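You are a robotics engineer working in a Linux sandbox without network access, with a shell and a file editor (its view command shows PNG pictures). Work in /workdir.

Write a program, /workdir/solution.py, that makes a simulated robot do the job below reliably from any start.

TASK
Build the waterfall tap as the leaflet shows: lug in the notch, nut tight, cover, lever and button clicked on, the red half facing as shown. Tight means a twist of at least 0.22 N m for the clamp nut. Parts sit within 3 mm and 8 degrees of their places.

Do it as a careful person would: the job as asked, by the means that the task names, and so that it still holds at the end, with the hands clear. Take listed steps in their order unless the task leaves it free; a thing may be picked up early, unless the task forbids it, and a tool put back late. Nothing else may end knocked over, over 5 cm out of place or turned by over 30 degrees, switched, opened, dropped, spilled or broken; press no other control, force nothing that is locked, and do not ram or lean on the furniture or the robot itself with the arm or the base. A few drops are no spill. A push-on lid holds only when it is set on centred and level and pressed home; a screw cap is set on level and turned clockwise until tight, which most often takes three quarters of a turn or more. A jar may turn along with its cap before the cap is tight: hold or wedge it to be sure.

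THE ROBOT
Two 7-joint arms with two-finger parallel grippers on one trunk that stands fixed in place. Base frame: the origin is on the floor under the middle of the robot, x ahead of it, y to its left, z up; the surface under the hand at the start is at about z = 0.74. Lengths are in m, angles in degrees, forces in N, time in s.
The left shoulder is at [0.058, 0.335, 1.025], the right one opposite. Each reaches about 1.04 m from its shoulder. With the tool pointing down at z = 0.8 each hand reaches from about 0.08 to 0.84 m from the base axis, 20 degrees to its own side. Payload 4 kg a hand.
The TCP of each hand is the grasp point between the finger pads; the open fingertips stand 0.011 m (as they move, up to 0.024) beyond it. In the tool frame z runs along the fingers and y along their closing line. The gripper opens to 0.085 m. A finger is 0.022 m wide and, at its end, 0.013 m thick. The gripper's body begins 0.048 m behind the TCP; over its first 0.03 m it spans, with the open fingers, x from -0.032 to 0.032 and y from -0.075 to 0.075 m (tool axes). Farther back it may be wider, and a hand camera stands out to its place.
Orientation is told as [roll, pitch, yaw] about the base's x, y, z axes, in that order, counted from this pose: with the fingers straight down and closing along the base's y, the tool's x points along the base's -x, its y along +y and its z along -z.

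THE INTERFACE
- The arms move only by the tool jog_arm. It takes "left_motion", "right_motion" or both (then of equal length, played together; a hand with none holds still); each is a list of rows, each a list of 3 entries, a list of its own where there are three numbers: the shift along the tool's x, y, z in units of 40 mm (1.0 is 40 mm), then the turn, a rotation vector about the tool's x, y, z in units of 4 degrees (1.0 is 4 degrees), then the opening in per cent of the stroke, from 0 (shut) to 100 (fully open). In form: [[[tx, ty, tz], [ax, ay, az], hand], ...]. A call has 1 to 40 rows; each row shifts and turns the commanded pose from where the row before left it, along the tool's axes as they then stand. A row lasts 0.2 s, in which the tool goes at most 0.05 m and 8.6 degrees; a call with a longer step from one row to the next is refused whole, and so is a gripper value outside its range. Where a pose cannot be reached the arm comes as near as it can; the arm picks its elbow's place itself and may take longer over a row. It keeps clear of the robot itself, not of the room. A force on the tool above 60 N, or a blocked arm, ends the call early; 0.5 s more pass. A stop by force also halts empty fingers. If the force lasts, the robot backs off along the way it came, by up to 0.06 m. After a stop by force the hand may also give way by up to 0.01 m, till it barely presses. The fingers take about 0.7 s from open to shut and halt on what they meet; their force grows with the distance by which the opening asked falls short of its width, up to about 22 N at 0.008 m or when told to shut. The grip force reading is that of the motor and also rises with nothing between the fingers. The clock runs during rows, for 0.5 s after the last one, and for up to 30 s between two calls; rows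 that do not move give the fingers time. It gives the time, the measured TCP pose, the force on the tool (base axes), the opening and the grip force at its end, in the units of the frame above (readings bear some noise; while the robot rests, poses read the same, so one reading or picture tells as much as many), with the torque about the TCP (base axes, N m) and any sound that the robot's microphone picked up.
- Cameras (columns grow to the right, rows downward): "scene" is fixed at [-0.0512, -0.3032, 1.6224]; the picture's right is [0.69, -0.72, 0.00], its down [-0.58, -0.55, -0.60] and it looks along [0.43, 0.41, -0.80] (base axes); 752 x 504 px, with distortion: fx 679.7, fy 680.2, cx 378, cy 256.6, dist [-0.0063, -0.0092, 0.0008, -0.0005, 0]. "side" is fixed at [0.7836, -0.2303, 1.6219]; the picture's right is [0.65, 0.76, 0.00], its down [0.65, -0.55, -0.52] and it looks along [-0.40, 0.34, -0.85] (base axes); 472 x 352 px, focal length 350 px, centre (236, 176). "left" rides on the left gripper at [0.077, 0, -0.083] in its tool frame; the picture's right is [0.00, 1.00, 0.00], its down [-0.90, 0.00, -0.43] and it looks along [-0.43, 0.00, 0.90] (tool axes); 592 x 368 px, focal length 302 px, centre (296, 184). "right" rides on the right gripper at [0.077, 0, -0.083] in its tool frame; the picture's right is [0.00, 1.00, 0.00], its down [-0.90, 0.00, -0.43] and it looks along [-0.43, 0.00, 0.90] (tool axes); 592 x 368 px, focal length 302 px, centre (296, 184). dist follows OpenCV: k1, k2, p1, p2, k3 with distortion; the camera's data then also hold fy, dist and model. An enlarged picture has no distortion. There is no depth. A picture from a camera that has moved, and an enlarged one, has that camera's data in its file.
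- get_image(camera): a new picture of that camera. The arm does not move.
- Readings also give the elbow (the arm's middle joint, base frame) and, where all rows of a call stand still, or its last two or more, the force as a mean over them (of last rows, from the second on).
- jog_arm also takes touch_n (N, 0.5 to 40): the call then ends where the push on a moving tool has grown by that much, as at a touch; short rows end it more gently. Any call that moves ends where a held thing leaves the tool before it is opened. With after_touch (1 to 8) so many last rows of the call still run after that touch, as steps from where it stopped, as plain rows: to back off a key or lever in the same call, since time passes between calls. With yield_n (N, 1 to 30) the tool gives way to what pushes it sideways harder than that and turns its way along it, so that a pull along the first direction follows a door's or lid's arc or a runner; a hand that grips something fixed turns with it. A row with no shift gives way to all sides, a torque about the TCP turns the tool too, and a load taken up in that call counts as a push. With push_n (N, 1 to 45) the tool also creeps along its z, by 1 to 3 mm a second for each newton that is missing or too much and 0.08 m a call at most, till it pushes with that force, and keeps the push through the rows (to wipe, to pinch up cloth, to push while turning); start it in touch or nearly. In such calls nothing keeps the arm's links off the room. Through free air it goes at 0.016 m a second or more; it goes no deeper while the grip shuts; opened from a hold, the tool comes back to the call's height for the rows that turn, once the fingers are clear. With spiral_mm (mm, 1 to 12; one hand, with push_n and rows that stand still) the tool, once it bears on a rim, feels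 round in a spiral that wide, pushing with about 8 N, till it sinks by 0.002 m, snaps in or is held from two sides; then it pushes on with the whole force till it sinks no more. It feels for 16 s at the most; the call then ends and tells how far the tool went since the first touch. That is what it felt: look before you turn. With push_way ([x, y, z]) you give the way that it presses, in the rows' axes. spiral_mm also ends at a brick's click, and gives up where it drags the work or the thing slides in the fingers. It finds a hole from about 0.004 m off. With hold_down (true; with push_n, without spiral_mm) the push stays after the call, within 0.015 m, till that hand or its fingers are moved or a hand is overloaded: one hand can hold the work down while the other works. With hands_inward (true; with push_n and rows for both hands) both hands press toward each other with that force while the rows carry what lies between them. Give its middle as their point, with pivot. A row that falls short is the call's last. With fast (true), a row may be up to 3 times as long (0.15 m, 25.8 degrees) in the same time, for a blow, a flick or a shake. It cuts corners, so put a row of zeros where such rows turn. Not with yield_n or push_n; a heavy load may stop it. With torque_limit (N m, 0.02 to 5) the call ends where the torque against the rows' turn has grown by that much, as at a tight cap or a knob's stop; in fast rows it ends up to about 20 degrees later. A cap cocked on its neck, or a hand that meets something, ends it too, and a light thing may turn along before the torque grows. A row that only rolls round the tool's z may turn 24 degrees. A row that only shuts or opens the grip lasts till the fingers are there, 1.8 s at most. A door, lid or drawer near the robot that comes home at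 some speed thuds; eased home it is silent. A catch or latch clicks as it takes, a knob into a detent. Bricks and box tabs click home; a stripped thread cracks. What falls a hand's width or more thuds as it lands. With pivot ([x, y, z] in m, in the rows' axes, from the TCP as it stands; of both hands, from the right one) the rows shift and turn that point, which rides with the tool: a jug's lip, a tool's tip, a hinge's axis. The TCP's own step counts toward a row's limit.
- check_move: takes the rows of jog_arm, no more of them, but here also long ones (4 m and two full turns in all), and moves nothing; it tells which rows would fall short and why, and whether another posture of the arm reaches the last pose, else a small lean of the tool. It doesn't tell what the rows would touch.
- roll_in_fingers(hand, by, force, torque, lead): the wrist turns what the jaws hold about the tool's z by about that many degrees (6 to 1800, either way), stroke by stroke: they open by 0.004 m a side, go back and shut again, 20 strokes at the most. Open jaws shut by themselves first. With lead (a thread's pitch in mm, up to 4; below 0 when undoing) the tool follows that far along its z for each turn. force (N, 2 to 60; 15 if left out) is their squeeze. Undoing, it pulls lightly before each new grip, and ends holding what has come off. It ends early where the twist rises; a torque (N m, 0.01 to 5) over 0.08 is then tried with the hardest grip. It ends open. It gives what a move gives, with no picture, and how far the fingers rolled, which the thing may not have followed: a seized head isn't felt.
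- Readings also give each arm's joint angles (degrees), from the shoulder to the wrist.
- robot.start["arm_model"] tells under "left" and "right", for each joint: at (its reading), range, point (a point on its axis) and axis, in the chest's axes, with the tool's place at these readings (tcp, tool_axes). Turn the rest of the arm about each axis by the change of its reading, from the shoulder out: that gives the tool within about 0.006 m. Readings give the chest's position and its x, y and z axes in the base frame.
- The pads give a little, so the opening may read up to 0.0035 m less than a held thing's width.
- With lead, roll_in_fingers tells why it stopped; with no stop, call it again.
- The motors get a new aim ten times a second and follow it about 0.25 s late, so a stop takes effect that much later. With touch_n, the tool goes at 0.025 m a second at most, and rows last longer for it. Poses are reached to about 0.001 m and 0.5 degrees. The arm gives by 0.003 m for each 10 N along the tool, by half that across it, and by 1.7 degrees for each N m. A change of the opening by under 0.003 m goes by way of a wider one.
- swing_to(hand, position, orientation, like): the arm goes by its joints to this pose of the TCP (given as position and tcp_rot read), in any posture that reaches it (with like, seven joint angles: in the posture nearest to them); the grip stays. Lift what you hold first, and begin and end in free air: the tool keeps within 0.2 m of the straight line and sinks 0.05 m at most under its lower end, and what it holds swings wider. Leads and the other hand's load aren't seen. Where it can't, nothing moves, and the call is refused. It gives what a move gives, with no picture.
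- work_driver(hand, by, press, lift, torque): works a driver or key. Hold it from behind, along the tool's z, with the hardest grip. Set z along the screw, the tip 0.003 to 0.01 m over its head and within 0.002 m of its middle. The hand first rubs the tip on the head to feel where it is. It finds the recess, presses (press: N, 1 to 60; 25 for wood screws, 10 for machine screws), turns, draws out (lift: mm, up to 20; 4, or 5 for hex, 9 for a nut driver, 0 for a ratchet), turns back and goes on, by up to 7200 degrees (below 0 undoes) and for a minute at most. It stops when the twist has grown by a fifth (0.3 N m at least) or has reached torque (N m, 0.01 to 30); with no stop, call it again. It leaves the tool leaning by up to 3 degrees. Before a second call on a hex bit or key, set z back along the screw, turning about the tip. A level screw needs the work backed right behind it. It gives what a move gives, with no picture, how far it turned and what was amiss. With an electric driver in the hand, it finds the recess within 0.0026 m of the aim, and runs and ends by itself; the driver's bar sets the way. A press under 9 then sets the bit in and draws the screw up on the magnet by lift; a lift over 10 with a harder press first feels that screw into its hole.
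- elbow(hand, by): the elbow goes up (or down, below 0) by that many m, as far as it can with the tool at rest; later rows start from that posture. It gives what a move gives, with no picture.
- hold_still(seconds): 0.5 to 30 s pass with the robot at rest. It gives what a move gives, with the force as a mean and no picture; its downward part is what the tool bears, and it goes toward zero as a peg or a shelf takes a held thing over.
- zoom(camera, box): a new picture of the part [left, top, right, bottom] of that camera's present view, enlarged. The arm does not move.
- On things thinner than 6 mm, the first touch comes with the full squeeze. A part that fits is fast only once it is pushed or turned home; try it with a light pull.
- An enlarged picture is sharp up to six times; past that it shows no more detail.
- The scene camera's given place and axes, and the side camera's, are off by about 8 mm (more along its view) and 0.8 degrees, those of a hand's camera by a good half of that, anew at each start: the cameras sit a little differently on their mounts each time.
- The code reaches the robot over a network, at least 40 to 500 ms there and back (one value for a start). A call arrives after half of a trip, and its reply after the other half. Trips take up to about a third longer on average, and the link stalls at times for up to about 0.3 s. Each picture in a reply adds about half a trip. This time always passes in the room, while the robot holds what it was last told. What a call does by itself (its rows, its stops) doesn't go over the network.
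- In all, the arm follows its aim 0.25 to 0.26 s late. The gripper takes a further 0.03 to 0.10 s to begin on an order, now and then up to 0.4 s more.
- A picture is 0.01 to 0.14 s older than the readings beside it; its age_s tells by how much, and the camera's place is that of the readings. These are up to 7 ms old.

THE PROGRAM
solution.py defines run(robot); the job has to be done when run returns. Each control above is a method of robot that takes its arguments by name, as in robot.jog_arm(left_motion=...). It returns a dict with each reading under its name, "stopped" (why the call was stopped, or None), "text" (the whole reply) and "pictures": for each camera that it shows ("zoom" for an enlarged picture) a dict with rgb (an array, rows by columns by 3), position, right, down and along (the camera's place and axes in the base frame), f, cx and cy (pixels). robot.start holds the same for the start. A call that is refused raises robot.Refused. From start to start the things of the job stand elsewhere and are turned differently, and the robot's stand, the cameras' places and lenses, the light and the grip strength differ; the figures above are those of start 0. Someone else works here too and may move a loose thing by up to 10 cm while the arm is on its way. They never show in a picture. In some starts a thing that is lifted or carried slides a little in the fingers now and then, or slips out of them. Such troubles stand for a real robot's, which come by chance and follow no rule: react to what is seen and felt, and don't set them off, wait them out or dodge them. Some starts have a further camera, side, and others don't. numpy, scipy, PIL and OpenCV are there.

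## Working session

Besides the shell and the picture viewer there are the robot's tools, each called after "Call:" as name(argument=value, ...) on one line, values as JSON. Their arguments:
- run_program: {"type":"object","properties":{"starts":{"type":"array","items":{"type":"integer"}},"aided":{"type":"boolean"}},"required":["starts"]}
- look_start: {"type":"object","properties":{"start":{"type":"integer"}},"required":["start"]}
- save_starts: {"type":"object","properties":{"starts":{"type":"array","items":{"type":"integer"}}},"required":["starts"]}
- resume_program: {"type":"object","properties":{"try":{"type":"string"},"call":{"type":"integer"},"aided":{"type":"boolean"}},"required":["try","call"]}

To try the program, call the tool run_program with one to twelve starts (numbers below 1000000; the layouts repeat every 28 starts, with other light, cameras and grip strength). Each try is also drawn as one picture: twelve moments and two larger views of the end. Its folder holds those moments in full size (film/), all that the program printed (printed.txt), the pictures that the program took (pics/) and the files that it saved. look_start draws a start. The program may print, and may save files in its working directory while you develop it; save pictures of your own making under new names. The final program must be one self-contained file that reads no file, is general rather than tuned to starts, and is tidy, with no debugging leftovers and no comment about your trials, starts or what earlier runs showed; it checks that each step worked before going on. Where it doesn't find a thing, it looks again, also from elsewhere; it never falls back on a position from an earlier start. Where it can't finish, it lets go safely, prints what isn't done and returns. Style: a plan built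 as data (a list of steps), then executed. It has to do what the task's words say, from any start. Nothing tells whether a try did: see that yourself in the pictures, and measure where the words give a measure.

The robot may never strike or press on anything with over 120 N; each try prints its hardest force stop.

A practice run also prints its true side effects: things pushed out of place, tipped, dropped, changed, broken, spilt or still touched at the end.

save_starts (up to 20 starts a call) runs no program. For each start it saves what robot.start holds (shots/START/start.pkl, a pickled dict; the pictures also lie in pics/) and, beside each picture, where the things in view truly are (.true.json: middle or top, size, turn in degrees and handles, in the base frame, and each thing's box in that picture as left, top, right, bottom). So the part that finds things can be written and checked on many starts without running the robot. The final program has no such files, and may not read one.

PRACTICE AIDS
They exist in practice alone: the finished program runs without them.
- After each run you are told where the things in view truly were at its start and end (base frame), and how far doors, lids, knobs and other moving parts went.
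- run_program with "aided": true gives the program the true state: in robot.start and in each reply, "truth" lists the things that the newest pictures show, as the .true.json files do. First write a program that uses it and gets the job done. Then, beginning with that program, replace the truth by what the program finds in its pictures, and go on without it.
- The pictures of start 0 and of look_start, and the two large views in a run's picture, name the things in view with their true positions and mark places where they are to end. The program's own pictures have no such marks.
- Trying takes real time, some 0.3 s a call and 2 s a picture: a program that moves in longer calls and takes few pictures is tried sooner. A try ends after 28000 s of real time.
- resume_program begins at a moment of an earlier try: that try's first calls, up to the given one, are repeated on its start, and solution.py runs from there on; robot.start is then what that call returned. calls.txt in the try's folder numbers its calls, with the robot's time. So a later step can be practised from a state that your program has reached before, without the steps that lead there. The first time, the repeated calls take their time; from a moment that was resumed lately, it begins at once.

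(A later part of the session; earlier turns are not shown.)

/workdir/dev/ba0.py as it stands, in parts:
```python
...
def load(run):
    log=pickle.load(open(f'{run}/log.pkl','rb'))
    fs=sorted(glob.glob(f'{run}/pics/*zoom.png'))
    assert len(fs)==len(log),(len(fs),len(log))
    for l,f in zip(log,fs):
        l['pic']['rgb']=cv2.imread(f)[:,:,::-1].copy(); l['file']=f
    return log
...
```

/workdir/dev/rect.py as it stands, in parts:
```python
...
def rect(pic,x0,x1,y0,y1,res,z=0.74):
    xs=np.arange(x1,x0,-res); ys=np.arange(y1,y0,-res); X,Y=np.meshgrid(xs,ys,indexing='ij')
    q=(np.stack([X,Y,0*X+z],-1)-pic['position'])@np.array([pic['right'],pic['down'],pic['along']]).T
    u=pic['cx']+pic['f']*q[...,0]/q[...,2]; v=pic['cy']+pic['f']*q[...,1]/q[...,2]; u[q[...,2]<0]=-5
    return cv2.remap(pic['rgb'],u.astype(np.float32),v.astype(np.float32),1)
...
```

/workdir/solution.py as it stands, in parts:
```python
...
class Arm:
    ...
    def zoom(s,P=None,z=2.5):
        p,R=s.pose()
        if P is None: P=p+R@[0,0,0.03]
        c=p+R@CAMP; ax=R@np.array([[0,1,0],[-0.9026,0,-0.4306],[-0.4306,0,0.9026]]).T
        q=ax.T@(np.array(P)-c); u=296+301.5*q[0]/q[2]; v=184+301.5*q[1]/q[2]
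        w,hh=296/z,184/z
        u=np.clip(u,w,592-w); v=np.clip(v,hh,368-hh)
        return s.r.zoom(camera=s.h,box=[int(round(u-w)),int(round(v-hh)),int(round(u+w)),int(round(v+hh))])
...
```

View /workdir/v/a.png

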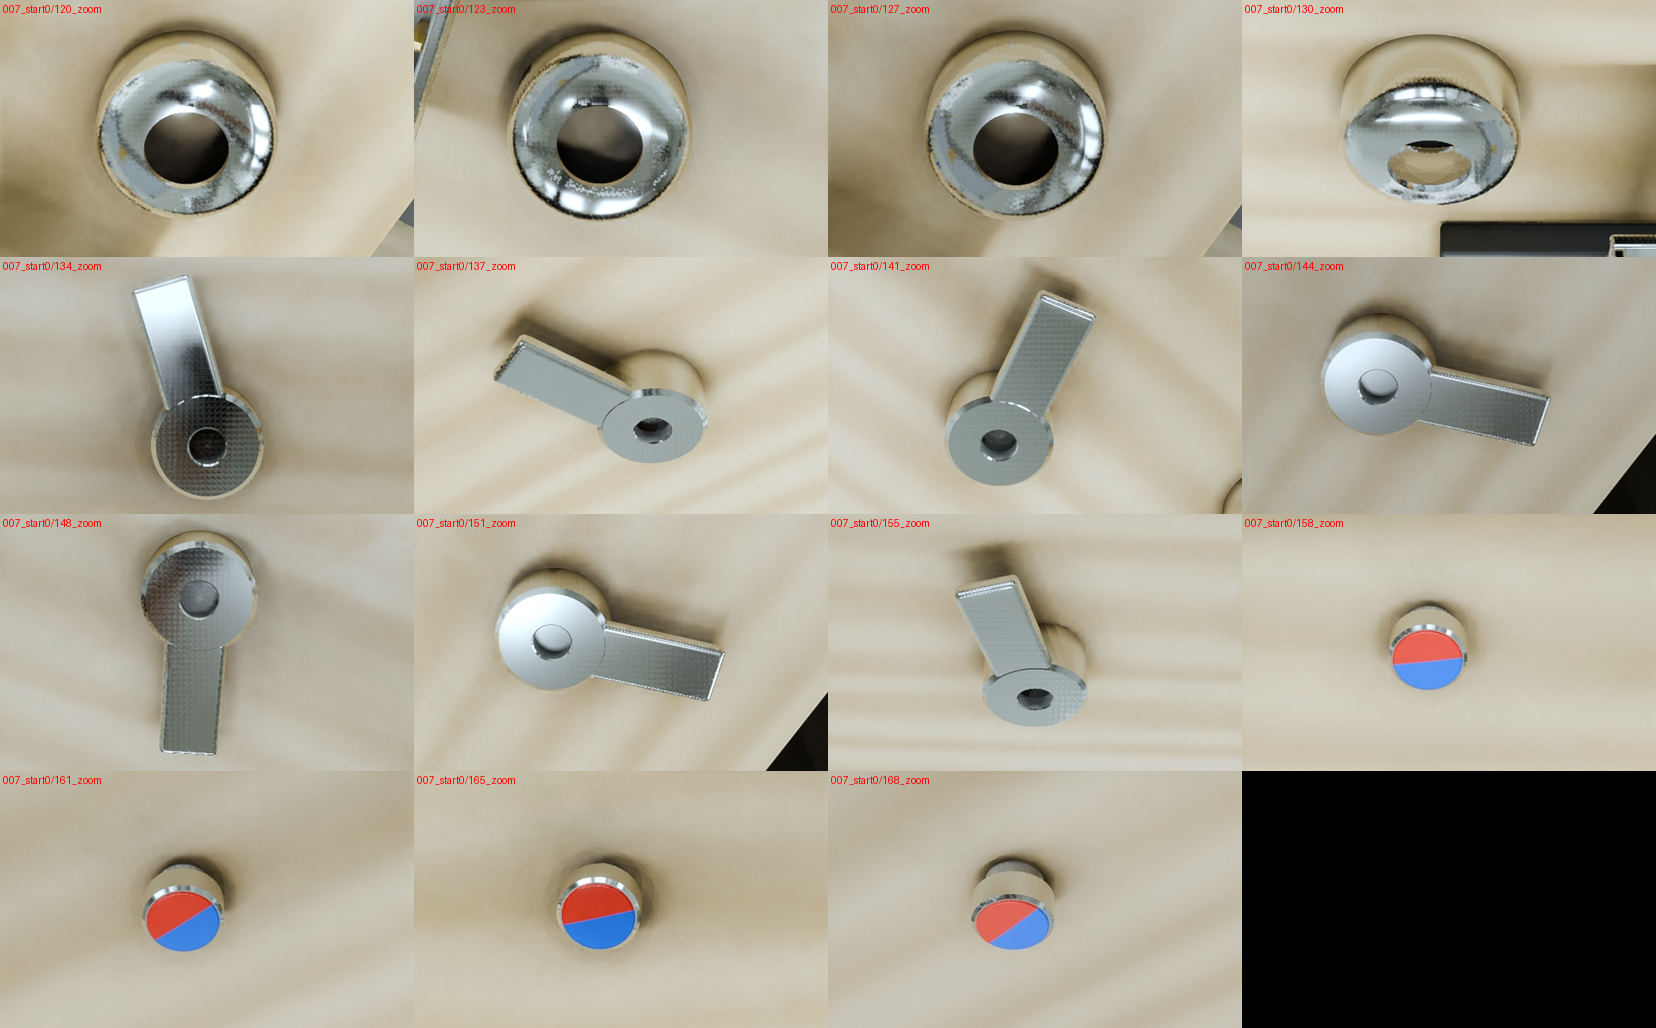

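```bash
mkdir -p /workdir/src; cd /workdir; cat > src/a_shapes.py <<'E'
"""Builds the waterfall tap: comb, cartridge, nut, cover, lever, button and pop-up rod.

Things are found by fitting models of their shapes to the hand cameras' pictures.
Lengths are in mm and angles in degrees; z counts from the nominal table top.
A pose is a 4 x 4 matrix.
"""
from collections import namedtuple

import cv2
import numpy as np
from scipy.spatial.transform import Rotation

TABLE_HEIGHT = 740.0
X, Y, Z = np.eye(3)


# ---------------------------------------------------------------- geometry

def unit(v):
    return v / (np.linalg.norm(v, axis=-1, keepdims=True) + 1e-12)


def pose(at=(0, 0, 0), turn=(0, 0, 0)):
    """The pose with this origin and this rotation vector."""
    matrix = np.eye(4)
    matrix[:3, :3] = Rotation.from_rotvec(np.asarray(turn, float), degrees=True).as_matrix()
    matrix[:3, 3] = at
    return matrix


def inverse(matrix):
    return np.linalg.inv(matrix)


def carry(matrix, points):
    return np.asarray(points, float) @ matrix[:3, :3].T + matrix[:3, 3]


def turn_of(matrix):
    return Rotation.from_matrix(matrix[:3, :3]).as_rotvec(degrees=True)


def bearing(v):
    return np.degrees(np.arctan2(v[1], v[0]))


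def heading(angle):
    return np.array([np.cos(np.radians(angle)), np.sin(np.radians(angle)), 0.0])


def angle_between(a, b):
    return np.degrees(np.arccos(np.clip(unit(a) @ unit(b), -1, 1)))


def steps_between(low, high, spacing):
    count = max(1, int(round((high - low) / spacing)))
    return low + (np.arange(count) + 0.5) * (high - low) / count


def at_height(xy, z):
    return np.column_stack([xy, np.broadcast_to(z, len(xy))])


# ---------------------------------------------------------------- shapes

class Solid:
    """An upright piece of a thing. `shows` names the edges that pictures show well:
    t(op), b(ottom) and s(ides). `tint` is its colour, where that is dependable."""

    def __init__(self, z, bevel=0.0, shows='tbs', tint=None):
        self.low, self.high = z
        self.bevel, self.shows, self.tint = bevel, shows, tint

    def distance(self, points):
        """Signed distance of points from the solid, below zero inside."""
        across = self.distance_across(points[..., 0], points[..., 1])
        along = np.maximum(self.low - points[..., 2], points[..., 2] - self.high)
        return np.where((across > 0) & (along > 0), np.hypot(across, along), np.maximum(across, along))

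    def edges(self, eye, spacing):
        """Points on the edges and their directions, side by side in one array."""
        found = [np.zeros((0, 6))]
        for letter, z, inset in (('t', self.high, self.bevel), ('b', self.low, 0.0)):
            if letter in self.shows:
                xy, way = self.rim(inset, spacing)
                found.append(np.hstack([at_height(xy, z), at_height(way, 0)]))
        if 's' in self.shows:
            heights = steps_between(self.low, self.high - self.bevel, spacing)
            found.append(np.array([[*xy, z, 0, 0, 1] for xy in self.flanks(eye) for z in heights]))
        return np.vstack(found)

    def skin(self, spacing, inset=0.0):
        """Points all over the surface."""
        rim = self.rim(0.0, spacing)[0]
        grid = np.stack(np.meshgrid(*(steps_between(a, b, spacing)
                                      for a, b in zip(rim.min(0), rim.max(0)))), -1).reshape(-1, 2)
        face = grid[self.distance_across(*grid.T) < -inset]
        levels = np.linspace(self.low + inset, self.high - inset, int((self.high - self.low) / spacing) + 2)
        return np.vstack([at_height(face, self.high), at_height(face, self.low)]
                         + [at_height(rim, z) for z in levels])


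class Tube(Solid):
    def __init__(self, radius, z, bore=0.0, at=(0, 0), **looks):
        super().__init__(z, **looks)
        self.radius, self.bore, self.at = radius, bore, np.array(at, float)

    def distance_across(self, x, y):
        r = np.hypot(x - self.at[0], y - self.at[1])
        return np.maximum(r - self.radius, self.bore - r) if self.bore else r - self.radius

    def rim(self, inset, spacing):
        points, ways = [], []
        for r in filter(None, (self.radius - inset, self.bore)):
            angles = steps_between(0, 2 * np.pi, min(spacing / r, np.pi / 6))
            points.append(self.at + r * np.column_stack([np.cos(angles), np.sin(angles)]))
            ways.append(np.column_stack([-np.sin(angles), np.cos(angles)]))
        return np.vstack(points), np.vstack(ways)

    def flanks(self, eye):
        toward = eye[:2] - self.at
        spread = np.degrees(np.arccos(min(1.0, self.radius / (np.linalg.norm(toward) + 1e-9))))
        return [self.at + self.radius * heading(bearing(toward) + side)[:2] for side in (spread, -spread)]


class Prism(Solid):
    def __init__(self, corners, z, **looks):
        """The corners of a convex outline, counter-clockwise."""
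        super().__init__(z, **looks)
        self.corners = np.array(corners, float)
        sides = np.roll(self.corners, -1, axis=0) - self.corners
        self.lengths, self.ways = np.linalg.norm(sides, axis=1), unit(sides)
        self.normals = self.ways[:, ::-1] * [1, -1]

    def distance_across(self, x, y):
        return np.max([(x - c[0]) * n[0] + (y - c[1]) * n[1] for c, n in zip(self.corners, self.normals)], axis=0)

    def rim(self, inset, spacing):
        rows = np.array([[*(corner + s * way - inset * normal), *way]
                         for corner, way, normal, length in zip(self.corners, self.ways, self.normals, self.lengths)
                         for s in steps_between(inset, length - inset, spacing)])
        return rows[:, :2], rows[:, 2:]

    def flanks(self, eye):
        return self.corners


def box(x, y, z, **looks):
    (x0, x1), (y0, y1) = sorted(x), sorted(y)
    return Prism([(x0, y0), (x1, y0), (x1, y1), (x0, y1)], z, **looks)


def ring_of(radius, angles, at=(0, 0)):
    return [np.add(at, radius * heading(a)[:2]) for a in angles]


class Body(namedtuple('Body', 'solids pose')):
    """Solids at a pose."""

    def distance(self, points):
        local = carry(inverse(self.pose), points)
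        return np.min([solid.distance(local) for solid in self.solids], axis=0)

    def skin(self, spacing):
        return carry(self.pose, np.vstack([solid.skin(spacing) for solid in self.solids]))


# Every part has its origin in the middle of its foot, z up, and x where the spout points in the end.
TAP = [
    box((-61.25, 47.75), (-61.5, 61.5), (0, 14), bevel=0.8, shows='t', tint='dark'),
    *(Prism(ring_of(4.6, range(0, 360, 60), (x, y)), (14, 16.6), shows='t', tint='pale')
      for x in (-49.2, 35.7) for y in (-49.3, 49.3)),
    Tube(25, (14, 103), bore=16, shows=''),
    Tube(19, (103, 115), bore=16.1, bevel=0.8, shows='t'),
    Tube(8, (14, 51.5), bore=4.5, at=(-41.5, 0), shows='t'),
    box((20, 123), (-19.6, 19.6), (57, 62), shows=''),
    *(box((20, 123), (16.3 * side, 19.6 * side), (62, 75), shows='') for side in (-1, 1)),
]
COMB = [
    box((-6, 6), (-16, 16), (15, 27), bevel=0.5, shows='ts', tint='grey'),
    box((-6, 6), (-16, 16), (0, 15), shows='s'),
]
CARTRIDGE = [
    Tube(15, (0, 42), bevel=0.5, tint='blue'),
    Tube(10.4, (42, 57), tint='grey'),
    box((-4.5, 4.5), (-4.5, 4.5), (57, 71), bevel=0.5, shows='ts'),
    box((14.5, 18), (-2.75, 2.75), (29, 40), shows='ts', tint='yellow'),
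]
NUT = [
    Tube(22, (13, 16), bore=10.9, bevel=0.6, shows='t'),
    Tube(22, (0, 13), bore=19, shows='bs'),
]
COVER = [
    Tube(13, (24, 26), bore=11.2, shows='t'),
    Tube(23.6, (17, 19), bore=12, shows='t', tint='grey'),
    Tube(25, (0, 15), bore=22.6, shows='bs'),
]
LEVER = [
    Tube(22, (18, 24), bore=6.9, bevel=2.5, shows='t', tint='grey'),
    Tube(22, (0, 18), shows='bs'),
    box((20, 66), (-10.5, 10.5), (16, 22.5), bevel=0.8, shows='t', tint='grey'),
]
BUTTON = [
    Prism(ring_of(8.2, range(180, 361, 20)), (14, 14.8), shows='t', tint='red'),
    Prism(ring_of(8.2, range(0, 181, 20)), (14, 14.8), shows='t', tint='blue'),
    Tube(9.4, (6, 13.5), shows='bs'),
    Tube(6.3, (0, 6), shows='bs'),
]
ROD = [
    Tube(7, (70, 92), bevel=1.7, shows='ts'),
    Tube(3, (0, 70), shows='bs'),
]
STAND = [Tube(27, (0, 32), bore=4.5, bevel=0.5)]


def finger_reach(gap):
    """How far the fingertips stand beyond the TCP at this opening."""
    return np.sqrt(57.2 ** 2 - (gap / 2 - 4.9) ** 2) - 32.7


def hand_solids(gap):
    """The gripper in its tool frame."""
    tip, inner = finger_reach(gap), gap / 2
    fingers = [box((-half, half), (side * inner, side * (inner + thickness)), (tip - back, tip - front))
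               for side in (-1, 1)
               for half, thickness, front, back in ((11, 8, 0, 38), (11, 14, 6, 38), (13, 22, 24, 45), (14, 32, 36, 58))]
    return fingers + [box((-20, 20), (-75, 75), (-78, min(tip - 52, -28))),
                      box((-32, 32), (-48, 48), (-78, -48)),
                      box((-60, 44), (-45, 45), (-130, -78)),
                      box((44, 108), (-25, 25), (-125, -72)),
                      Tube(48, (-330, -130))]
E
cat > src/b_vision.py <<'E'


# ---------------------------------------------------------------- pictures

CAMERA_PLACE = np.array([77.0, 0.0, -83.0])
CAMERA_AXES = np.array([[0, 1, 0], [-0.9026, 0, -0.4306], [-0.4306, 0, 0.9026]]).T
FAINT_EDGE = 0.03


def to_mm(position):
    return np.asarray(position, float) * 1000 - TABLE_HEIGHT * Z


def ramp(value, low, high):
    return np.clip((value - low) / (high - low), 0, 1)


def sample(image, uv):
    """The image's values at these pixel positions, of any array shape."""
    flat = uv.reshape(-1, 2).astype(np.float32)
    grid = np.resize(flat, (len(flat) // 1000 + 1, 1000, 2))
    values = cv2.remap(image, grid, None, cv2.INTER_LINEAR, borderMode=cv2.BORDER_REPLICATE)
    return values.reshape(-1, *image.shape[2:])[:len(flat)].reshape(uv.shape[:-1] + image.shape[2:])


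def edge_field(image, faint):
    """Edges as vectors at twice the angle of their normals, nearly of unit length where distinct."""
    gx, gy = (cv2.Sobel(image, cv2.CV_32F, *order, scale=1 / 8) for order in ((1, 0), (0, 1)))
    xx, yy, xy = (gx * gx).sum(2), (gy * gy).sum(2), (gx * gy).sum(2)
    return np.dstack([xx - yy, 2 * xy]) / (xx + yy + faint ** 2)[..., None]


def doubled(normals):
    return np.stack([normals[..., 0] ** 2 - normals[..., 1] ** 2, 2 * normals[..., 0] * normals[..., 1]], -1)


class View:
    """A hand camera's picture. `mount` holds the camera's error on its hand, shared by all its views."""

    def __init__(self, picture, tool, gap, mount):
        self.tool, self.mount = tool, mount
        self.hand = Body(hand_solids(gap), tool)
        told = pose(to_mm(picture['position']))
        told[:3, :3] = Rotation.from_matrix(np.array([picture[k] for k in ('right', 'down', 'along')]).T).as_matrix()
        self.socket = tool @ pose(CAMERA_PLACE)
        self.aim = inverse(self.socket) @ told
        self.focal, self.centre = picture['f'], np.array([picture['cx'], picture['cy']]) - 0.5
        self.image = np.log(cv2.GaussianBlur(picture['rgb'].astype(np.float32), (0, 0), 1.0) + 25)
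        self.size = np.array(self.image.shape[1::-1])
        self.field = edge_field(self.image, FAINT_EDGE)
        self.tints = self.find_tints()

    def find_tints(self):
        """How surely each pixel has each tint; grey, yellow and dark are told against the wood."""
        red, green, blue = np.moveaxis(self.image, 2, 0)
        warmth = red - blue
        wood = (warmth > np.percentile(warmth, 40)) & (green > np.percentile(green, 25))
        r, g, b = np.median(self.image[wood], axis=0)
        return {'red': ramp(red - green - (r - g), 0.2, 0.45),
                'blue': ramp(-warmth, 0.25, 0.5),
                'grey': ramp(r - b - warmth, 0.3 * (r - b), 0.7 * (r - b) + 0.02),
                'yellow': ramp(green - blue - (g - b), 0.05, 0.25),
                'dark': ramp(g - green, 0.15, 0.45) * ramp(r - b - warmth, 0, 0.5 * (r - b) + 0.02),
                'pale': ramp(g - green, 0.6, 0.3)}

    @property
    def camera(self):
        return self.socket @ pose(self.mount[:3], self.mount[3:]) @ self.aim

    def project(self, points):
        local = carry(inverse(self.camera), points)
        return self.centre + self.focal * local[..., :2] / np.maximum(local[..., 2:], 1e-3)

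    def scale_at(self, point):
        """Pixels to the mm at this point."""
        return self.focal / np.linalg.norm(point - self.camera[:3, 3])

    def frames(self, uv):
        return ((uv > 2) & (uv < self.size - 3)).all(-1)

    def shows(self, points, bodies):
        """Which points lie in the picture with nothing in front of them."""
        shown = self.frames(self.project(points))
        shown[shown] = in_sight(points[shown], self.camera[:3, 3], bodies)
        shown[shown] = in_sight(points[shown], self.camera[:3, 3], [self.hand], lambda far: far - SIGHT_STEPS[22:])
        return shown

    def edges(self, body, others, spacing):
        """The body's edges that this view can see: points in the body's frame, pixels and normals."""
        eye = carry(inverse(body.pose), self.camera[:3, 3])
        edges = np.vstack([solid.edges(eye, spacing) for solid in body.solids])
        edges = edges[self.shows(carry(body.pose, edges[:, :3]), [body, *others])]
        uv = self.project(carry(body.pose, edges[:, :3]))
        ways = self.project(carry(body.pose, edges[:, :3] + edges[:, 3:])) - uv
        broadside = np.linalg.norm(ways, axis=1) > 0.3 * self.scale_at(body.pose[:3, 3])
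        return edges[broadside, :3], uv[broadside], unit(ways[broadside, ::-1] * [1, -1])


SIGHT_STEPS = np.r_[0.8, 1.5, 2.5, np.arange(4, 40, 2), np.arange(40, 170, 4)]


def in_sight(points, eye, bodies, depths=lambda far: SIGHT_STEPS):
    far = np.linalg.norm(eye - points, axis=1, keepdims=True)
    rays = points[:, None] + unit(eye - points)[:, None] * np.maximum(depths(far), 0)[..., None]
    free = np.ones(len(points), bool)
    for body in bodies:
        free[free] = body.distance(rays[free]).min(axis=1, initial=1) > -0.15
    return free


# ---------------------------------------------------------------- searching the table

class Chart:
    """A part of the table as several views show it from above, at any height."""

    def __init__(self, views, low, high, cell):
        self.cell, self.low = cell, np.array(low, float)
        self.grid = np.stack(np.meshgrid(*(np.arange(a, b, cell) for a, b in zip(low, high))), -1)
        self.views, self.layers = views, {}
        self.sources = [self.prepare(view) for view in views]

    def prepare(self, view):
        """The view's edges and tints, smoothed to the cell's size, and where the hand hides nothing."""
        clear = np.zeros(view.size[::-1], np.float32)
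        clear[3:-3, 3:-3] = 1
        for solid in view.hand.solids[:9]:
            outline = view.project(carry(view.tool, solid.skin(12)))
            cv2.fillConvexPoly(clear, cv2.convexHull(np.clip(outline, -3e3, 3e3).astype(np.int32)), 0)
        blur = 0.4 * self.cell * view.focal / view.camera[2, 3]
        maps = np.dstack([view.image, *view.tints.values()])
        return cv2.GaussianBlur(maps, (0, 0), blur), cv2.erode(clear, np.ones((9, 9)))

    def layer(self, height):
        """The mean over the views of the edge field and of the tints at this height."""
        if height not in self.layers:
            total, count = 0, 0
            points = np.dstack([self.grid, np.full(self.grid.shape[:2], height)])
            for view, (maps, clear) in zip(self.views, self.sources):
                uv = view.project(points).astype(np.float32)
                weight = cv2.remap(clear, uv, None, cv2.INTER_NEAREST)[..., None]
                flat = np.dstack([cv2.remap(maps[..., i:i + 3].copy(), uv, None, cv2.INTER_LINEAR) for i in (0, 3, 6)])
                field = cv2.GaussianBlur(edge_field(flat[..., :3].copy(), 0.09), (0, 0), 0.6)
                total, count = total + weight * np.dstack([field, flat[..., 3:]]), count + weight
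            mean = np.moveaxis(total / np.maximum(count, 1), 2, 0)
            self.layers[height] = dict(zip(('cos', 'sin', *self.views[0].tints), np.ascontiguousarray(mean)))
        return self.layers[height]

    def pattern(self, body):
        """What the body looks like from above: level edges, and points of each tint."""
        eye = body.pose[:3, 3] + 3000 * Z
        edges = np.vstack([s.edges(carry(inverse(body.pose), eye), self.cell) for s in body.solids])
        points, ways = carry(body.pose, edges[:, :3]), edges[:, 3:] @ body.pose[:3, :3].T
        keep = (np.abs(ways[:, 2]) < 0.7) & (points[:, 2] > 2) & in_sight(points, eye, [body])
        patches = {}
        for solid in filter(lambda s: s.tint, body.solids):
            skin = carry(body.pose, solid.skin(1.5 * self.cell, inset=0.5))
            patches.setdefault(solid.tint, []).extend(skin[body.distance(skin + 1.5 * Z) > 1])
        patches = {tint: np.array(skin)[in_sight(np.array(skin), eye, [body])] for tint, skin in patches.items() if skin}
        return points[keep], unit(ways[keep]), {tint: skin for tint, skin in patches.items() if len(skin)}

    def respond(self, points, name, weights):
        """For every cell, the weighted mean of one map over these points placed there."""
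        total = np.zeros(self.grid.shape[:2], np.float32)
        heights = np.round(points[:, 2] / 3) * 3
        cells = np.round(points[:, :2] / self.cell).astype(int)
        half = np.abs(cells).max()
        for height in np.unique(heights):
            kernel = np.zeros((2 * half + 1, 2 * half + 1), np.float32)
            level = heights == height
            np.add.at(kernel, tuple((cells[level] + half).T[::-1]), weights[level] / len(points))
            total += cv2.filter2D(self.layer(height)[name], -1, kernel, borderType=cv2.BORDER_CONSTANT)
        return total

    def search(self, body, yaws, allowed=None, count=4):
        """The likeliest poses of a body that rests as given, turned by any of these yaws."""
        points, ways, patches = self.pattern(body)
        scores = []
        for yaw in yaws:
            spin = pose(turn=yaw * Z)
            wanted = -doubled(carry(spin, ways))
            edge = sum(self.respond(carry(spin, points), name, wanted[:, i]) for i, name in enumerate(('cos', 'sin')))
            tints = [self.respond(carry(spin, skin), tint, np.ones(len(skin))) for tint, skin in patches.items()]
            scores.append(edge * (0.25 + 0.75 * np.mean(tints, axis=0)) if tints else edge)
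        best, which = np.max(scores, axis=0), np.argmax(scores, axis=0)
        if allowed is not None:
            best[~allowed] = -1
        found = []
        for _ in range(count):
            cell = np.unravel_index(best.argmax(), best.shape)
            found.append((best[cell], pose([*self.grid[cell], 0], yaws[which[cell]] * Z) @ body.pose))
            best[np.linalg.norm(self.grid - self.grid[cell], axis=2) < 15] = -1
        return found


# ---------------------------------------------------------------- fitting

def common_shift(view, uv, normals, reach):
    """The shift in pixels that brings most of these edges onto the picture's edges."""
    stride = max(1.0, reach / 14)
    field = cv2.GaussianBlur(view.field, (0, 0), 0.6 * stride)
    span = np.arange(-reach, reach + stride / 2, stride)
    shifts = np.stack(np.meshgrid(span, span), -1).reshape(-1, 2)
    agreement = (sample(field, uv + shifts[:, None]) * doubled(normals)).sum(2).mean(1)
    return shifts[np.argmax(agreement * (1 - 0.1 * (shifts ** 2).sum(1) / reach ** 2))]


def nearest_edges(view, uv, normals, reach):
    """How far along its normal each edge lies in the picture, and how distinct it is there."""
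    span = np.arange(-np.ceil(reach) - 2, np.ceil(reach) + 3)
    lines = uv[:, None] + normals[:, None] * span[:, None]
    sideways = normals[:, None, ::-1] * [1, -1]
    profile = np.mean([sample(view.image, lines + k * sideways) for k in (-2, 0, 2)], axis=0)
    slope = np.linalg.norm(profile[:, 2:] - profile[:, :-2], axis=2) / 2
    before, here, after = slope[:, :-2], slope[:, 1:-1], slope[:, 2:]
    strength = here ** 2 / (here ** 2 + FAINT_EDGE ** 2)
    merit = strength * here ** 0.3 * np.exp(-(span[2:-2] / reach) ** 2) * (here >= before) * (here >= after)
    pick = np.arange(len(uv)), merit.argmax(1)
    fraction = (after - before)[pick] / (2 * (2 * here - before - after)[pick] + 1e-9)
    return span[2:-2][pick[1]] + np.clip(fraction, -0.5, 0.5), strength[pick] * (merit[pick] > 0)


def fit(views, solids, model, spreads, others=(), slack=3.0, spacing=1.5):
    """Finds the values for which the pose model(values) puts the solids' edges on those in the views.

    The values start at zero and are expected within `spreads`; the edges may lie `slack` mm off.
    """
    spreads = np.asarray(spreads, float)
    values = np.zeros(len(spreads))
    for stage, reach in enumerate((slack, 1.6, 1.0, 0.7, 0.5)):
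        body = Body(solids, model(values))
        marks = []
        for view in views:
            points, uv, normals = view.edges(body, others, spacing)
            if len(points) < 8:
                continue
            scale = view.scale_at(body.pose[:3, 3])
            if stage == 0:
                offsets, weights = normals @ common_shift(view, uv, normals, reach * scale), np.ones(len(uv))
            else:
                offsets, weights = nearest_edges(view, uv, normals, max(2.0, reach * scale))
            marks.append((view, points, uv + offsets[:, None] * normals, normals / scale, weights))
        if not marks:
            break

        def misses(trial):
            place = model(trial)
            return np.concatenate([((view.project(carry(place, points)) - goal) * normals).sum(1)
                                   for view, points, goal, normals, _ in marks])

        for _ in range(3):
            miss = misses(values)
            slopes = np.column_stack([misses(values + step) - miss for step in 0.01 * np.eye(len(values))]) / 0.01
            weights = np.concatenate([mark[4] for mark in marks]) / (1 + (miss / (0.45 * reach)) ** 2)
            values = values - np.linalg.solve(slopes.T * weights @ slopes + np.diag(spreads ** -2),
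                                              slopes.T * weights @ miss + values / spreads ** 2)
    return model(values)


def likeness(views, body, others=()):
    """How well the views agree with the body where it is, from 0 to 1: edges in place, and tints."""
    edges, tints = [], {}
    for view in views:
        points, uv, normals = view.edges(body, others, 1.5)
        if len(points):
            reach = max(1.0, 0.5 * view.scale_at(body.pose[:3, 3]))
            lines = uv[:, None] + normals[:, None] * np.linspace(-reach, reach, 5)[:, None]
            edges.extend((sample(view.field, lines) * doubled(normals)[:, None]).sum(2).max(1))
        for solid in filter(lambda s: s.tint, body.solids):
            skin = carry(body.pose, solid.skin(3.0, inset=0.7))
            skin = skin[view.shows(skin, [body, *others])]
            tints.setdefault(solid.tint, []).extend(sample(view.tints[solid.tint], view.project(skin)))
    if len(edges) < 12:
        return 0.0
    tints = [np.mean(values) for values in tints.values() if len(values) > 3]
    return float(np.mean(edges) * (0.5 + 0.5 * np.mean(tints) if tints else 1))
E
cat > dev/build.py <<'E'
import sys,glob,re
def build(parts,out,debug=False):
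    s=''.join(open(p).read() for p in parts)
    if not debug: s=''.join(l for l in s.splitlines(True) if '#DBG' not in l)
    open(out,'w').write(s)
if __name__=='__main__':
    out=sys.argv[1]; dbg=sys.argv[2]=='dbg'
    build(sys.argv[3:],out,dbg)
E
cat > dev/t1.py <<'E'
import pickle,time,sys
exec(open('src/a_shapes.py').read()+open('src/b_vision.py').read())
def toolpose(d,h):
    T=pose(to_mm(d[h+'_position'])); T[:3,:3]=Rotation.from_euler('xyz',d[h+'_tcp_rot'],degrees=True).as_matrix()@np.diag([-1,1,-1.]); return T
import json
for s in range(28):
    d=pickle.load(open(f'shots/{s}/start.pkl','rb')); t=time.time(); out=[]
    for h in ('left','right'):
        v=View(d['pictures'][h],toolpose(d,h),85,np.zeros(6))
        ch=Chart([v],(200,-350),(800,350),3.0)
        f=ch.search(Body(TAP,pose()),np.arange(150,211,6),count=2)
        out.append(' '.join(f'{sc:.2f} ({T[0,3]:.0f},{T[1,3]:.0f},{bearing(T[:3,0])%360:.0f})' for sc,T in f))
    print(s,' | '.join(out),f'{time.time()-t:.1f}s')
E
python3 dev/t1.py
```

```text
0 0.37 (458,16,180) 0.12 (428,142,180) | 0.33 (455,13,180) 0.14 (698,-83,180) 3.3s
1 0.30 (461,19,180) 0.13 (479,-65,210) | 0.26 (455,28,180) 0.12 (407,61,210) 3.1s
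2 0.29 (503,22,180) 0.12 (503,73,168) | 0.26 (509,28,180) 0.14 (395,13,180) 3.0s
3 0.39 (410,-29,180) 0.15 (401,-17,168) | 0.47 (404,-29,180) 0.14 (395,-41,192) 3.2s
4 0.24 (404,-35,180) 0.13 (404,-20,180) | 0.53 (410,-29,180) 0.16 (410,-44,180) 3.2s
5 0.39 (410,25,180) 0.13 (410,40,180) | 0.44 (407,16,180) 0.14 (401,1,192) 3.2s
6 0.36 (560,22,180) 0.14 (551,34,168) | 0.30 (560,13,180) 0.16 (491,91,180) 3.1s
7 0.16 (452,127,180) 0.13 (452,28,180) | 0.40 (455,22,180) 0.12 (350,163,168) 3.1s
8 0.36 (398,-125,180) 0.13 (398,-86,180) | 0.50 (407,-125,180) 0.13 (395,-137,192) 3.2s
9 0.35 (509,-71,180) 0.13 (398,-35,180) | 0.30 (503,-77,180) 0.12 (494,-89,192) 3.1s
10 0.13 (491,154,174) 0.11 (719,262,174) | 0.53 (410,19,180) 0.19 (401,7,192) 3.1s
11 0.36 (461,73,180) 0.16 (452,85,174) | 0.36 (461,76,180) 0.13 (455,61,192) 3.5s
12 0.38 (401,-83,180) 0.15 (401,-50,180) | 0.38 (404,-80,180) 0.15 (404,-122,180) 3.8s
13 0.40 (455,-77,180) 0.14 (449,-62,168) | 0.32 (452,-80,180) 0.14 (443,-92,192) 3.5s
14 0.29 (503,-32,180) 0.12 (374,76,186) | 0.33 (503,-23,180) 0.14 (521,-152,186) 3.6s
15 0.35 (503,22,180) 0.13 (494,34,168) | 0.26 (509,31,180) 0.12 (497,-98,180) 3.7s
16 0.12 (551,88,162) 0.11 (638,151,186) | 0.42 (656,-83,180) 0.16 (551,1,210) 3.3s
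17 0.29 (449,-77,180) 0.12 (440,-65,168) | 0.41 (461,-83,180) 0.14 (353,-101,174) 3.5s
18 0.23 (554,-86,180) 0.16 (551,-71,174) | 0.32 (554,-86,180) 0.13 (545,-98,192) 3.5s
19 0.29 (548,25,180) 0.13 (536,34,168) | 0.24 (560,28,180) 0.11 (608,148,174) 3.6s
20 0.43 (404,-35,180) 0.18 (395,-23,168) | 0.49 (404,-29,180) 0.15 (395,-41,192) 3.4s
21 0.33 (404,70,180) 0.14 (404,85,180) | 0.37 (404,70,180) 0.14 (395,58,192) 3.3s
22 0.39 (410,-86,180) 0.13 (410,-32,174) | 0.24 (404,-86,180) 0.12 (644,-164,174) 3.1s
23 0.29 (557,13,180) 0.14 (548,25,168) | 0.31 (554,16,180) 0.13 (416,-62,180) 3.1s
24 0.24 (455,-80,180) 0.13 (455,-65,180) | 0.33 (455,-77,180) 0.14 (479,-212,192) 3.1s
25 0.27 (458,-83,180) 0.14 (722,64,168) | 0.34 (452,-74,180) 0.16 (578,-137,174) 3.3s
26 0.35 (458,-35,180) 0.14 (452,-20,168) | 0.42 (458,-29,180) 0.18 (449,-41,192) 3.1s
27 0.30 (506,-125,180) 0.14 (491,-182,210) | 0.33 (506,-128,180) 0.14 (506,-80,150) 3.1s
```

```bash
cd /workdir; cat > src/c_arm.py <<'E'


# ---------------------------------------------------------------- the arms

STRAIGHT_DOWN = pose(turn=180 * Y)
STROKE = 85.0
WRIST_BACK = 309.5
ARM_LENGTH = (290.0, 715.0)


class Setback(Exception):
    """A step went wrong in a way that another attempt may mend."""


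def tool_pose(at, yaw, lean=(0, 0, 0)):
    """The tool pointing down, turned by yaw, then leant by a level rotation vector."""
    return pose(at, lean) @ pose(turn=yaw * Z) @ STRAIGHT_DOWN


def yaw_and_lean(tool):
    lean = unit(np.cross(-Z, tool[:3, 2])) * angle_between(-Z, tool[:3, 2])
    return bearing(-(pose(turn=-lean) @ tool)[:3, 0]), lean


def raised(place, by):
    return pose(by * Z) @ place


class Arm:
    """One arm with its gripper and camera. `tool` is its measured pose, `aim` the commanded one."""

    def __init__(self, robot, side):
        self.robot, self.side = robot, side
        self.outward = 1 if side == 'left' else -1
        chest, axes = robot.start['chest position'], np.array(robot.start['chest axes'])
        self.shoulder = to_mm(chest + robot.start['arm_model'][side]['point'][1] @ axes)
        self.mount = np.zeros(6)
        self.read(robot.start)
        self.aim, self.opening = self.tool, min(self.gap, STROKE)

    def read(self, reply):
        self.reply = reply
        self.tool = pose(to_mm(reply[self.side + '_position']))
        turn = Rotation.from_euler('xyz', reply[self.side + '_tcp_rot'], degrees=True)
        self.tool[:3, :3] = turn.as_matrix() @ STRAIGHT_DOWN[:3, :3]
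        self.gap = 1000 * reply[self.side + '_grip_width']
        self.force = np.array(reply[self.side + '_wrist_force'])
        self.last_joint = reply[self.side + '_joint angles'][6]
        trace(self, reply)  #DBG

    # What the arm can reach

    def to_wrist(self, tool):
        return carry(tool, -WRIST_BACK * Z) - self.shoulder

    def easy_yaw(self, tool):
        """The yaw at which the last joint is in the middle of its range."""
        return bearing(self.to_wrist(tool)) + 180 - 12 * self.outward

    def twist(self, tool):
        """How far the pose turns the last joint from the middle of its range."""
        return (yaw_and_lean(tool)[0] - self.easy_yaw(tool) + 180) % 360 - 180

    def reaches(self, tool):
        return ARM_LENGTH[0] < np.linalg.norm(self.to_wrist(tool)) < ARM_LENGTH[1] and abs(self.twist(tool)) < 155

    def nearest_yaw(self, at, yaw):
        """The yaw nearest to this one that the arm takes with ease at a place."""
        upright = tool_pose(at, yaw)
        return self.easy_yaw(upright) + np.clip(self.twist(upright), -145, 145)

    # Moving

    def jog(self, path, **options):
        """Runs through these poses, one to a row, and tells why the arm stopped early, if it did."""
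        for first in range(0, len(path), 40):
            rows = []
            for goal in path[first:first + 40]:
                step = inverse(self.aim) @ goal
                rows.append([(step[:3, 3] / 40).tolist(), (turn_of(step) / 4).tolist(), 100 * self.opening / STROKE])
                self.aim = goal
            self.read(self.robot.jog_arm(**{self.side + '_motion': rows}, **options))
            astray = np.linalg.norm(self.tool[:3, 3] - self.aim[:3, 3]) > 15
            if self.reply['stopped'] or astray or 'push_n' in options:
                self.aim = self.tool
                return self.reply['stopped'] or ('the arm fell short' if astray and 'push_n' not in options else None)
        return None

    def route(self, goals, stride):
        """Rows from the aim through these poses, turning the way that the last joint allows."""
        yaw, lean = yaw_and_lean(self.aim)
        yaw += 360 * round((self.easy_yaw(self.aim) - self.outward * self.last_joint - yaw) / 360)
        here, path = np.r_[self.aim[:3, 3], yaw, lean], []
        for goal in goals:
            there = np.r_[goal[:3, 3], self.easy_yaw(goal) + self.twist(goal), yaw_and_lean(goal)[1]]
            if angle_between(goal[:3, 0], tool_pose(here[:3], here[3], here[4:])[:3, 0]) < 20 and abs(here[3] - there[3]) > 300:
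                there[3] += 360 * np.sign(here[3] - there[3]) * (np.linalg.norm((there - here)[:2]) < 60)
            change = there - here
            rows = max(np.linalg.norm(change[:3]) / stride, (abs(change[3]) + np.linalg.norm(change[4:])) / 8)
            for share in np.linspace(0, 1, int(np.ceil(rows - 0.01)) + 1)[1:]:
                now = here + share * change
                path.append(tool_pose(now[:3], now[3], now[4:]))
            here = there
        return path

    def move(self, *goals, stride=35.0, **options):
        stopped = self.jog(self.route(goals, stride), **options)
        if stopped:
            raise Setback(stopped)

    def travel(self, goal, level):
        """Rises till the TCP is at this level, goes across and comes down to the goal."""
        lifted = [raised(place, max(0.0, level - place[2, 3])) for place in (self.aim, goal)]
        self.move(*lifted, goal)

    def set_opening(self, opening):
        self.opening = float(np.clip(opening, 0, STROKE))
        return self.jog([self.aim])

    # Looking

    def viewpoint(self, target, distance, twist, slant, lean=(0, 0, 0)):
        """A tool pose from which the camera sees the target `slant` degrees off the tool's axis."""
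        sight = CAMERA_PLACE + distance * heading(90 + slant)[[0, 2, 1]]
        toward_shoulder = unit(np.cross(Z, self.shoulder - target))
        for extra in range(0, 50, 4):
            leaning = lean + extra * toward_shoulder
            tool = tool_pose(target, self.easy_yaw(tool_pose(target, 0, leaning)) + twist, leaning) @ pose(-sight)
            if np.linalg.norm(self.to_wrist(tool)) < ARM_LENGTH[1] - 10:
                break
        return tool

    def look(self, target=None, radius=None):
        """A picture of all that is in view, or an enlarged one of a ball round the target."""
        if target is None:
            reply = self.robot.get_image(camera=self.side)
        else:
            lens = self.robot.start['pictures'][self.side]
            size = np.array(lens['rgb'].shape[1::-1])
            socket = self.tool @ pose(CAMERA_PLACE) @ pose(self.mount[:3], self.mount[3:])
            local = carry(inverse(socket), target) @ CAMERA_AXES
            middle = (lens['cx'], lens['cy']) + lens['f'] * local[:2] / local[2]
            half = size / 2 * np.clip(2 * lens['f'] * radius / local[2] / size[1], 1 / 6, 1)
            middle = np.clip(middle, half, size - half)
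            reply = self.robot.zoom(camera=self.side, box=[int(round(v)) for v in (*(middle - half), *(middle + half))])
        self.read(reply)
        record(self, reply)  #DBG
        return View(reply['pictures'][self.side if target is None else 'zoom'], self.tool, self.gap, self.mount)
E
cat > src/y_debug.py <<'E'


import pickle, time
DBG = dict(log=[], tag='', truth={}, elbow=[], t0=time.time(), verbose=False, n=0)
SHORT = {'flow comb': 'comb', 'tap cartridge': 'cartridge', 'pop-up rod': 'rod', 'clamp nut': 'nut', 'dome cover': 'cover',
         'mixer lever': 'lever', 'red and blue index button': 'button', 'rod stand': 'stand', 'leaflet': 'leaflet'}
def note_truth(reply):
    for t in reply.get('truth') or []:
        if t['name'] in SHORT: DBG['truth'][SHORT[t['name']]] = dict(t, time=reply['time_s'])
def trace(arm, reply):
    note_truth(reply)
    DBG['time'] = reply['time_s']
    DBG['elbow'].append((reply['time_s'], arm.side, reply[arm.side + '_elbow'], reply[arm.side + '_joint angles'], arm.tool[:3, 3].round(), round(arm.twist(arm.tool))))
    known = ('time_s', 'left_', 'right_', 'chest', 'left joints', 'right joints', 'stopped in', 'picture', 'truth', 'zoom')
    extra = ' | '.join(x for x in reply.get('text', '').split('\n') if x and not x.startswith(known))
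    if DBG['verbose'] or reply.get('stopped') or 'heard' in extra:
        if not reply.get('pictures'):
            print(f"    [{reply['time_s']:.0f}] {DBG['tag']} {arm.side[0]} {arm.tool[:3,3].round(1)} F{arm.force} gap {arm.gap:.1f} | {(reply.get('stopped') or '').split('; the commanded')[0]} | {extra[:300]}")
def record(arm, reply):
    (name, pic), = reply['pictures'].items()
    DBG['log'].append(dict(tag=DBG['tag'], side=arm.side, name=name, pic={k: v for k, v in pic.items() if k != 'rgb'}, png=cv2.imencode('.png', pic['rgb'])[1],
                           tool=arm.tool.copy(), gap=arm.gap, mount=arm.mount.copy(), truth=reply.get('truth'), time=reply['time_s']))
def tag(text): DBG['tag'] = text
def dump(**extra):
    pickle.dump(dict(log=DBG['log'], elbow=DBG['elbow'], **extra), open('log.pkl', 'wb'))
    e = [x for x in DBG['elbow'] if x[1] == 'left']
    print('sim', DBG['time'], 'real', round(time.time() - DBG['t0']), 'pictures', len(DBG['log']), 'calls', len(DBG['elbow']), 'max left elbow y', max(x[2][1] for x in e), 'start', e[0][2][1])
def true_place(name):
    t = DBG['truth'][name]; c = to_mm(t['centre']); yaw = t['yaw'] - 90
    back = {'lever': 22, 'cartridge': 1.5}.get(name, 0)
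    return pose([*(c - back * heading(yaw))[:2], t['foot_top_z'][0] * 1000 - TABLE_HEIGHT], yaw * Z)
E
cat > dev/collect1.py <<'E'


def run(robot):
    arms = [Arm(robot, s) for s in ('left', 'right')]
    views = []
    def survey(x, y):
        for a in arms:
            at = np.array([x, y + 160 * a.outward, 300.0])
            while np.linalg.norm(a.to_wrist(tool_pose(at, 0))) > 700: at[0] -= 10
            a.travel(tool_pose(at, a.nearest_yaw(at, 0)), 300); views.append(a.look())
    def park(a):
        at = np.array([260, tap[1, 3] + 310 * a.outward, 300])
        a.travel(tool_pose(at, a.nearest_yaw(at, yaw_and_lean(a.aim)[0])), 260)
    try:
        tag('survey'); survey(300, 0)
        found = [Chart([v], (250, -300), (800, 300), 3.0).search(Body(TAP, pose()), np.arange(150, 211, 6), count=1)[0] for v in views]
        tap = max(found, key=lambda f: f[0])[1]; print([(round(float(s), 2), T[:2, 3]) for s, T in found])
        survey(tap[0, 3] + 20, tap[1, 3]); survey(tap[0, 3] + 150, tap[1, 3])
        park(arms[1])
        for a in arms:
            tag('cal'); target = carry(tap, (-5, 0, 35))
            side = unit((a.shoulder - target) * [1, 1, 0]); toward = np.cross(Z, side)
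            for d, tw, sl, lean in ((270, -125, 17, 0 * Z), (300, -60, 20, 22 * toward + 12 * side), (390, 0, 14, 0 * Z), (290, 60, 28, -16 * side), (260, 125, 17, 0 * Z)):
                a.travel(a.viewpoint(target, d, tw * a.outward, sl, lean), 190); a.look(target, 85)
            names = [n for n in ('comb', 'cartridge', 'nut', 'cover', 'lever', 'button', 'rod') if n in DBG['truth'] and (true_place(n)[1, 3] > tap[1, 3]) == (a.side == 'left')]
            for k, (tw, d, sl) in enumerate(((70, 280, 12), (-50, 270, 28))):
                for n in names:
                    tag(f'{n} {k}'); P = true_place(n)
                    target = carry(P, {'lever': (22, 0, 15), 'rod': (0, 0, 50), 'cartridge': (0, 0, 40)}.get(n, (0, 0, 12)))
                    a.travel(a.viewpoint(target, d, tw * a.outward, sl), 170); a.look(target, {'lever': 52, 'rod': 45}.get(n, 36))
            park(a)
    finally:
        dump(tap=tap)
E
python3 dev/build.py solution.py dbg src/a_shapes.py src/b_vision.py src/c_arm.py src/y_debug.py dev/collect1.py
```

```text
(no output)
```

Call:
run_program(starts=[0,8,16], aided=true)

```text
start 0: the program crashed; ended at 3 s after 2 calls; force stops 0; side effects: none; picture: runs/015_start0/film.png
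truly, at the start (base frame, m): flow comb middle [0.295, 0.2, 0.753], turned 92.0 degrees; tap cartridge middle [0.467, 0.247, 0.775], turned -143.0 degrees; pop-up rod middle [0.356, 0.142, 0.79], turned -96.0 degrees; clamp nut middle [0.461, 0.133, 0.748], turned 142.0 degrees; dome cover middle [0.345, -0.045, 0.753], turned -2.0 degrees; mixer lever middle [0.366, -0.18, 0.752], turned -74.0 degrees; red and blue index button middle [0.589, -0.237, 0.747], turned 7.0 degrees; rod stand middle [0.356, 0.143, 0.756], turned -96.0 degrees; leaflet middle [0.719, 0.07, 0.873], turned -96.0 degrees
truly, at the end (base frame, m): flow comb middle [0.295, 0.2, 0.753], turned 92.0 degrees; tap cartridge middle [0.467, 0.247, 0.775], turned -143.0 degrees; pop-up rod middle [0.356, 0.142, 0.79], turned -96.0 degrees; clamp nut middle [0.461, 0.133, 0.748], turned 142.0 degrees; dome cover middle [0.345, -0.045, 0.753], turned -2.0 degrees; mixer lever middle [0.366, -0.18, 0.752], turned -74.0 degrees; red and blue index button middle [0.589, -0.237, 0.747], turned 7.0 degrees; rod stand middle [0.356, 0.143, 0.756], turned -96.0 degrees
Traceback (most recent call last):
  File "solution.py", line 700, in run
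    tag('survey'); survey(300, 0)
                   ~~~~~~^^^^^^^^
  File "solution.py", line 695, in survey
    a.travel(tool_pose(at, a.nearest_yaw(at, 0)), 300); views.append(a.look())
                                                                     ~~~~~~^^
  File "solution.py", line 652, in look
    self.read(reply)
    ~~~~~~~~~^^^^^^^
  File "solution.py", line 549, in read
    self.tool = pose(to_mm(reply[self.side + '_position']))
                           ~~~~~^^^^^^^^^^^^^^^^^^^^^^^^^
KeyError: 'left_position'

During handling of the above exception, another exception occurred:

Traceback (most recent call last):
  File "solution.py", line 718, in run
    dump(tap=tap)
             ^^^
UnboundLocalError: cannot access local variable 'tap' where it is not associated with a value

start 8: the program crashed; ended at 3 s after 2 calls; force stops 0; side effects: none; picture: runs/015_start8/film.png
truly, at the start (base frame, m): flow comb middle [0.399, -0.05, 0.753], turned -118.0 degrees; tap cartridge middle [0.308, -0.222, 0.775], turned -143.0 degrees; pop-up rod middle [0.446, 0.119, 0.79], turned -91.0 degrees; clamp nut middle [0.277, -0.09, 0.748], turned 27.0 degrees; dome cover middle [0.513, -0.038, 0.753], turned -125.0 degrees; mixer lever middle [0.486, -0.368, 0.752], turned -4.0 degrees; red and blue index button middle [0.479, -0.102, 0.747], turned 123.0 degrees; rod stand middle [0.445, 0.12, 0.756], turned -91.0 degrees; leaflet middle [0.718, -0.246, 0.873], turned -99.0 degrees
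truly, at the end (base frame, m): flow comb middle [0.399, -0.05, 0.753], turned -118.0 degrees; tap cartridge middle [0.308, -0.222, 0.775], turned -143.0 degrees; pop-up rod middle [0.446, 0.119, 0.79], turned -91.0 degrees; clamp nut middle [0.277, -0.09, 0.748], turned 27.0 degrees; dome cover middle [0.513, -0.038, 0.753], turned -125.0 degrees; mixer lever middle [0.486, -0.368, 0.752], turned -4.0 degrees; red and blue index button middle [0.479, -0.102, 0.747], turned 123.0 degrees; rod stand middle [0.445, 0.12, 0.756], turned -91.0 degrees; leaflet middle [0.718, -0.246, 0.873], turned -99.0 degrees
Traceback (most recent call last):
  File "solution.py", line 700, in run
    tag('survey'); survey(300, 0)
                   ~~~~~~^^^^^^^^
  File "solution.py", line 695, in survey
    a.travel(tool_pose(at, a.nearest_yaw(at, 0)), 300); views.append(a.look())
                                                                     ~~~~~~^^
  File "solution.py", line 652, in look
    self.read(reply)
    ~~~~~~~~~^^^^^^^
  File "solution.py", line 549, in read
    self.tool = pose(to_mm(reply[self.side + '_position']))
                           ~~~~~^^^^^^^^^^^^^^^^^^^^^^^^^
KeyError: 'left_position'

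During handling of the above exception, another exception occurred:

Traceback (most recent call last):
  File "solution.py", line 718, in run
    dump(tap=tap)
             ^^^
UnboundLocalError: cannot access local variable 'tap' where it is not associated with a value

start 16: the program crashed; ended at 2 s after 2 calls; force stops 0; side effects: none; picture: runs/015_start16/film.png
truly, at the start (base frame, m): flow comb middle [0.516, -0.014, 0.753], turned -1.0 degrees; tap cartridge middle [0.629, 0.231, 0.775], turned -170.0 degrees; pop-up rod middle [0.745, 0.153, 0.79], turned -75.0 degrees; clamp nut middle [0.616, 0.066, 0.748], turned 149.0 degrees; dome cover middle [0.562, -0.22, 0.753], turned -86.0 degrees; mixer lever middle [0.664, -0.238, 0.752], turned -77.0 degrees; red and blue index button middle [0.568, -0.109, 0.747], turned -14.0 degrees; rod stand middle [0.744, 0.154, 0.756], turned -75.0 degrees
truly, at the end (base frame, m): flow comb middle [0.516, -0.014, 0.753], turned -1.0 degrees; tap cartridge middle [0.629, 0.231, 0.775], turned -170.0 degrees; pop-up rod middle [0.745, 0.153, 0.79], turned -75.0 degrees; clamp nut middle [0.616, 0.066, 0.748], turned 149.0 degrees; dome cover middle [0.562, -0.22, 0.753], turned -86.0 degrees; mixer lever middle [0.664, -0.238, 0.752], turned -77.0 degrees; red and blue index button middle [0.568, -0.109, 0.747], turned -14.0 degrees
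Traceback (most recent call last):
  File "solution.py", line 700, in run
    tag('survey'); survey(300, 0)
                   ~~~~~~^^^^^^^^
  File "solution.py", line 695, in survey
    a.travel(tool_pose(at, a.nearest_yaw(at, 0)), 300); views.append(a.look())
                                                                     ~~~~~~^^
  File "solution.py", line 652, in look
    self.read(reply)
    ~~~~~~~~~^^^^^^^
  File "solution.py", line 549, in read
    self.tool = pose(to_mm(reply[self.side + '_position']))
                           ~~~~~^^^^^^^^^^^^^^^^^^^^^^^^^
KeyError: 'left_position'

During handling of the above exception, another exception occurred:

Traceback (most recent call last):
  File "solution.py", line 718, in run
    dump(tap=tap)
             ^^^
UnboundLocalError: cannot access local variable 'tap' where it is not associated with a value
```

```bash
cd /workdir; python3 - <<'E'
s=open('src/c_arm.py').read()
s=s.replace("        self.read(reply)\n        record(self, reply)","        record(self, reply)")
open('src/c_arm.py','w').write(s)
s=open('src/y_debug.py').read()
s=s.replace("    (name, pic), = reply['pictures'].items()\n","    (name, pic), = reply['pictures'].items(); note_truth(reply)\n").replace("time=reply['time_s']))","time=DBG['time']))").replace("dict(t, time=reply['time_s'])","dict(t, time=DBG.get('time',0))")
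open('src/y_debug.py','w').write(s)
E
python3 dev/build.py solution.py dbg src/a_shapes.py src/b_vision.py src/c_arm.py src/y_debug.py dev/collect1.py
```

```text
(no output)
```

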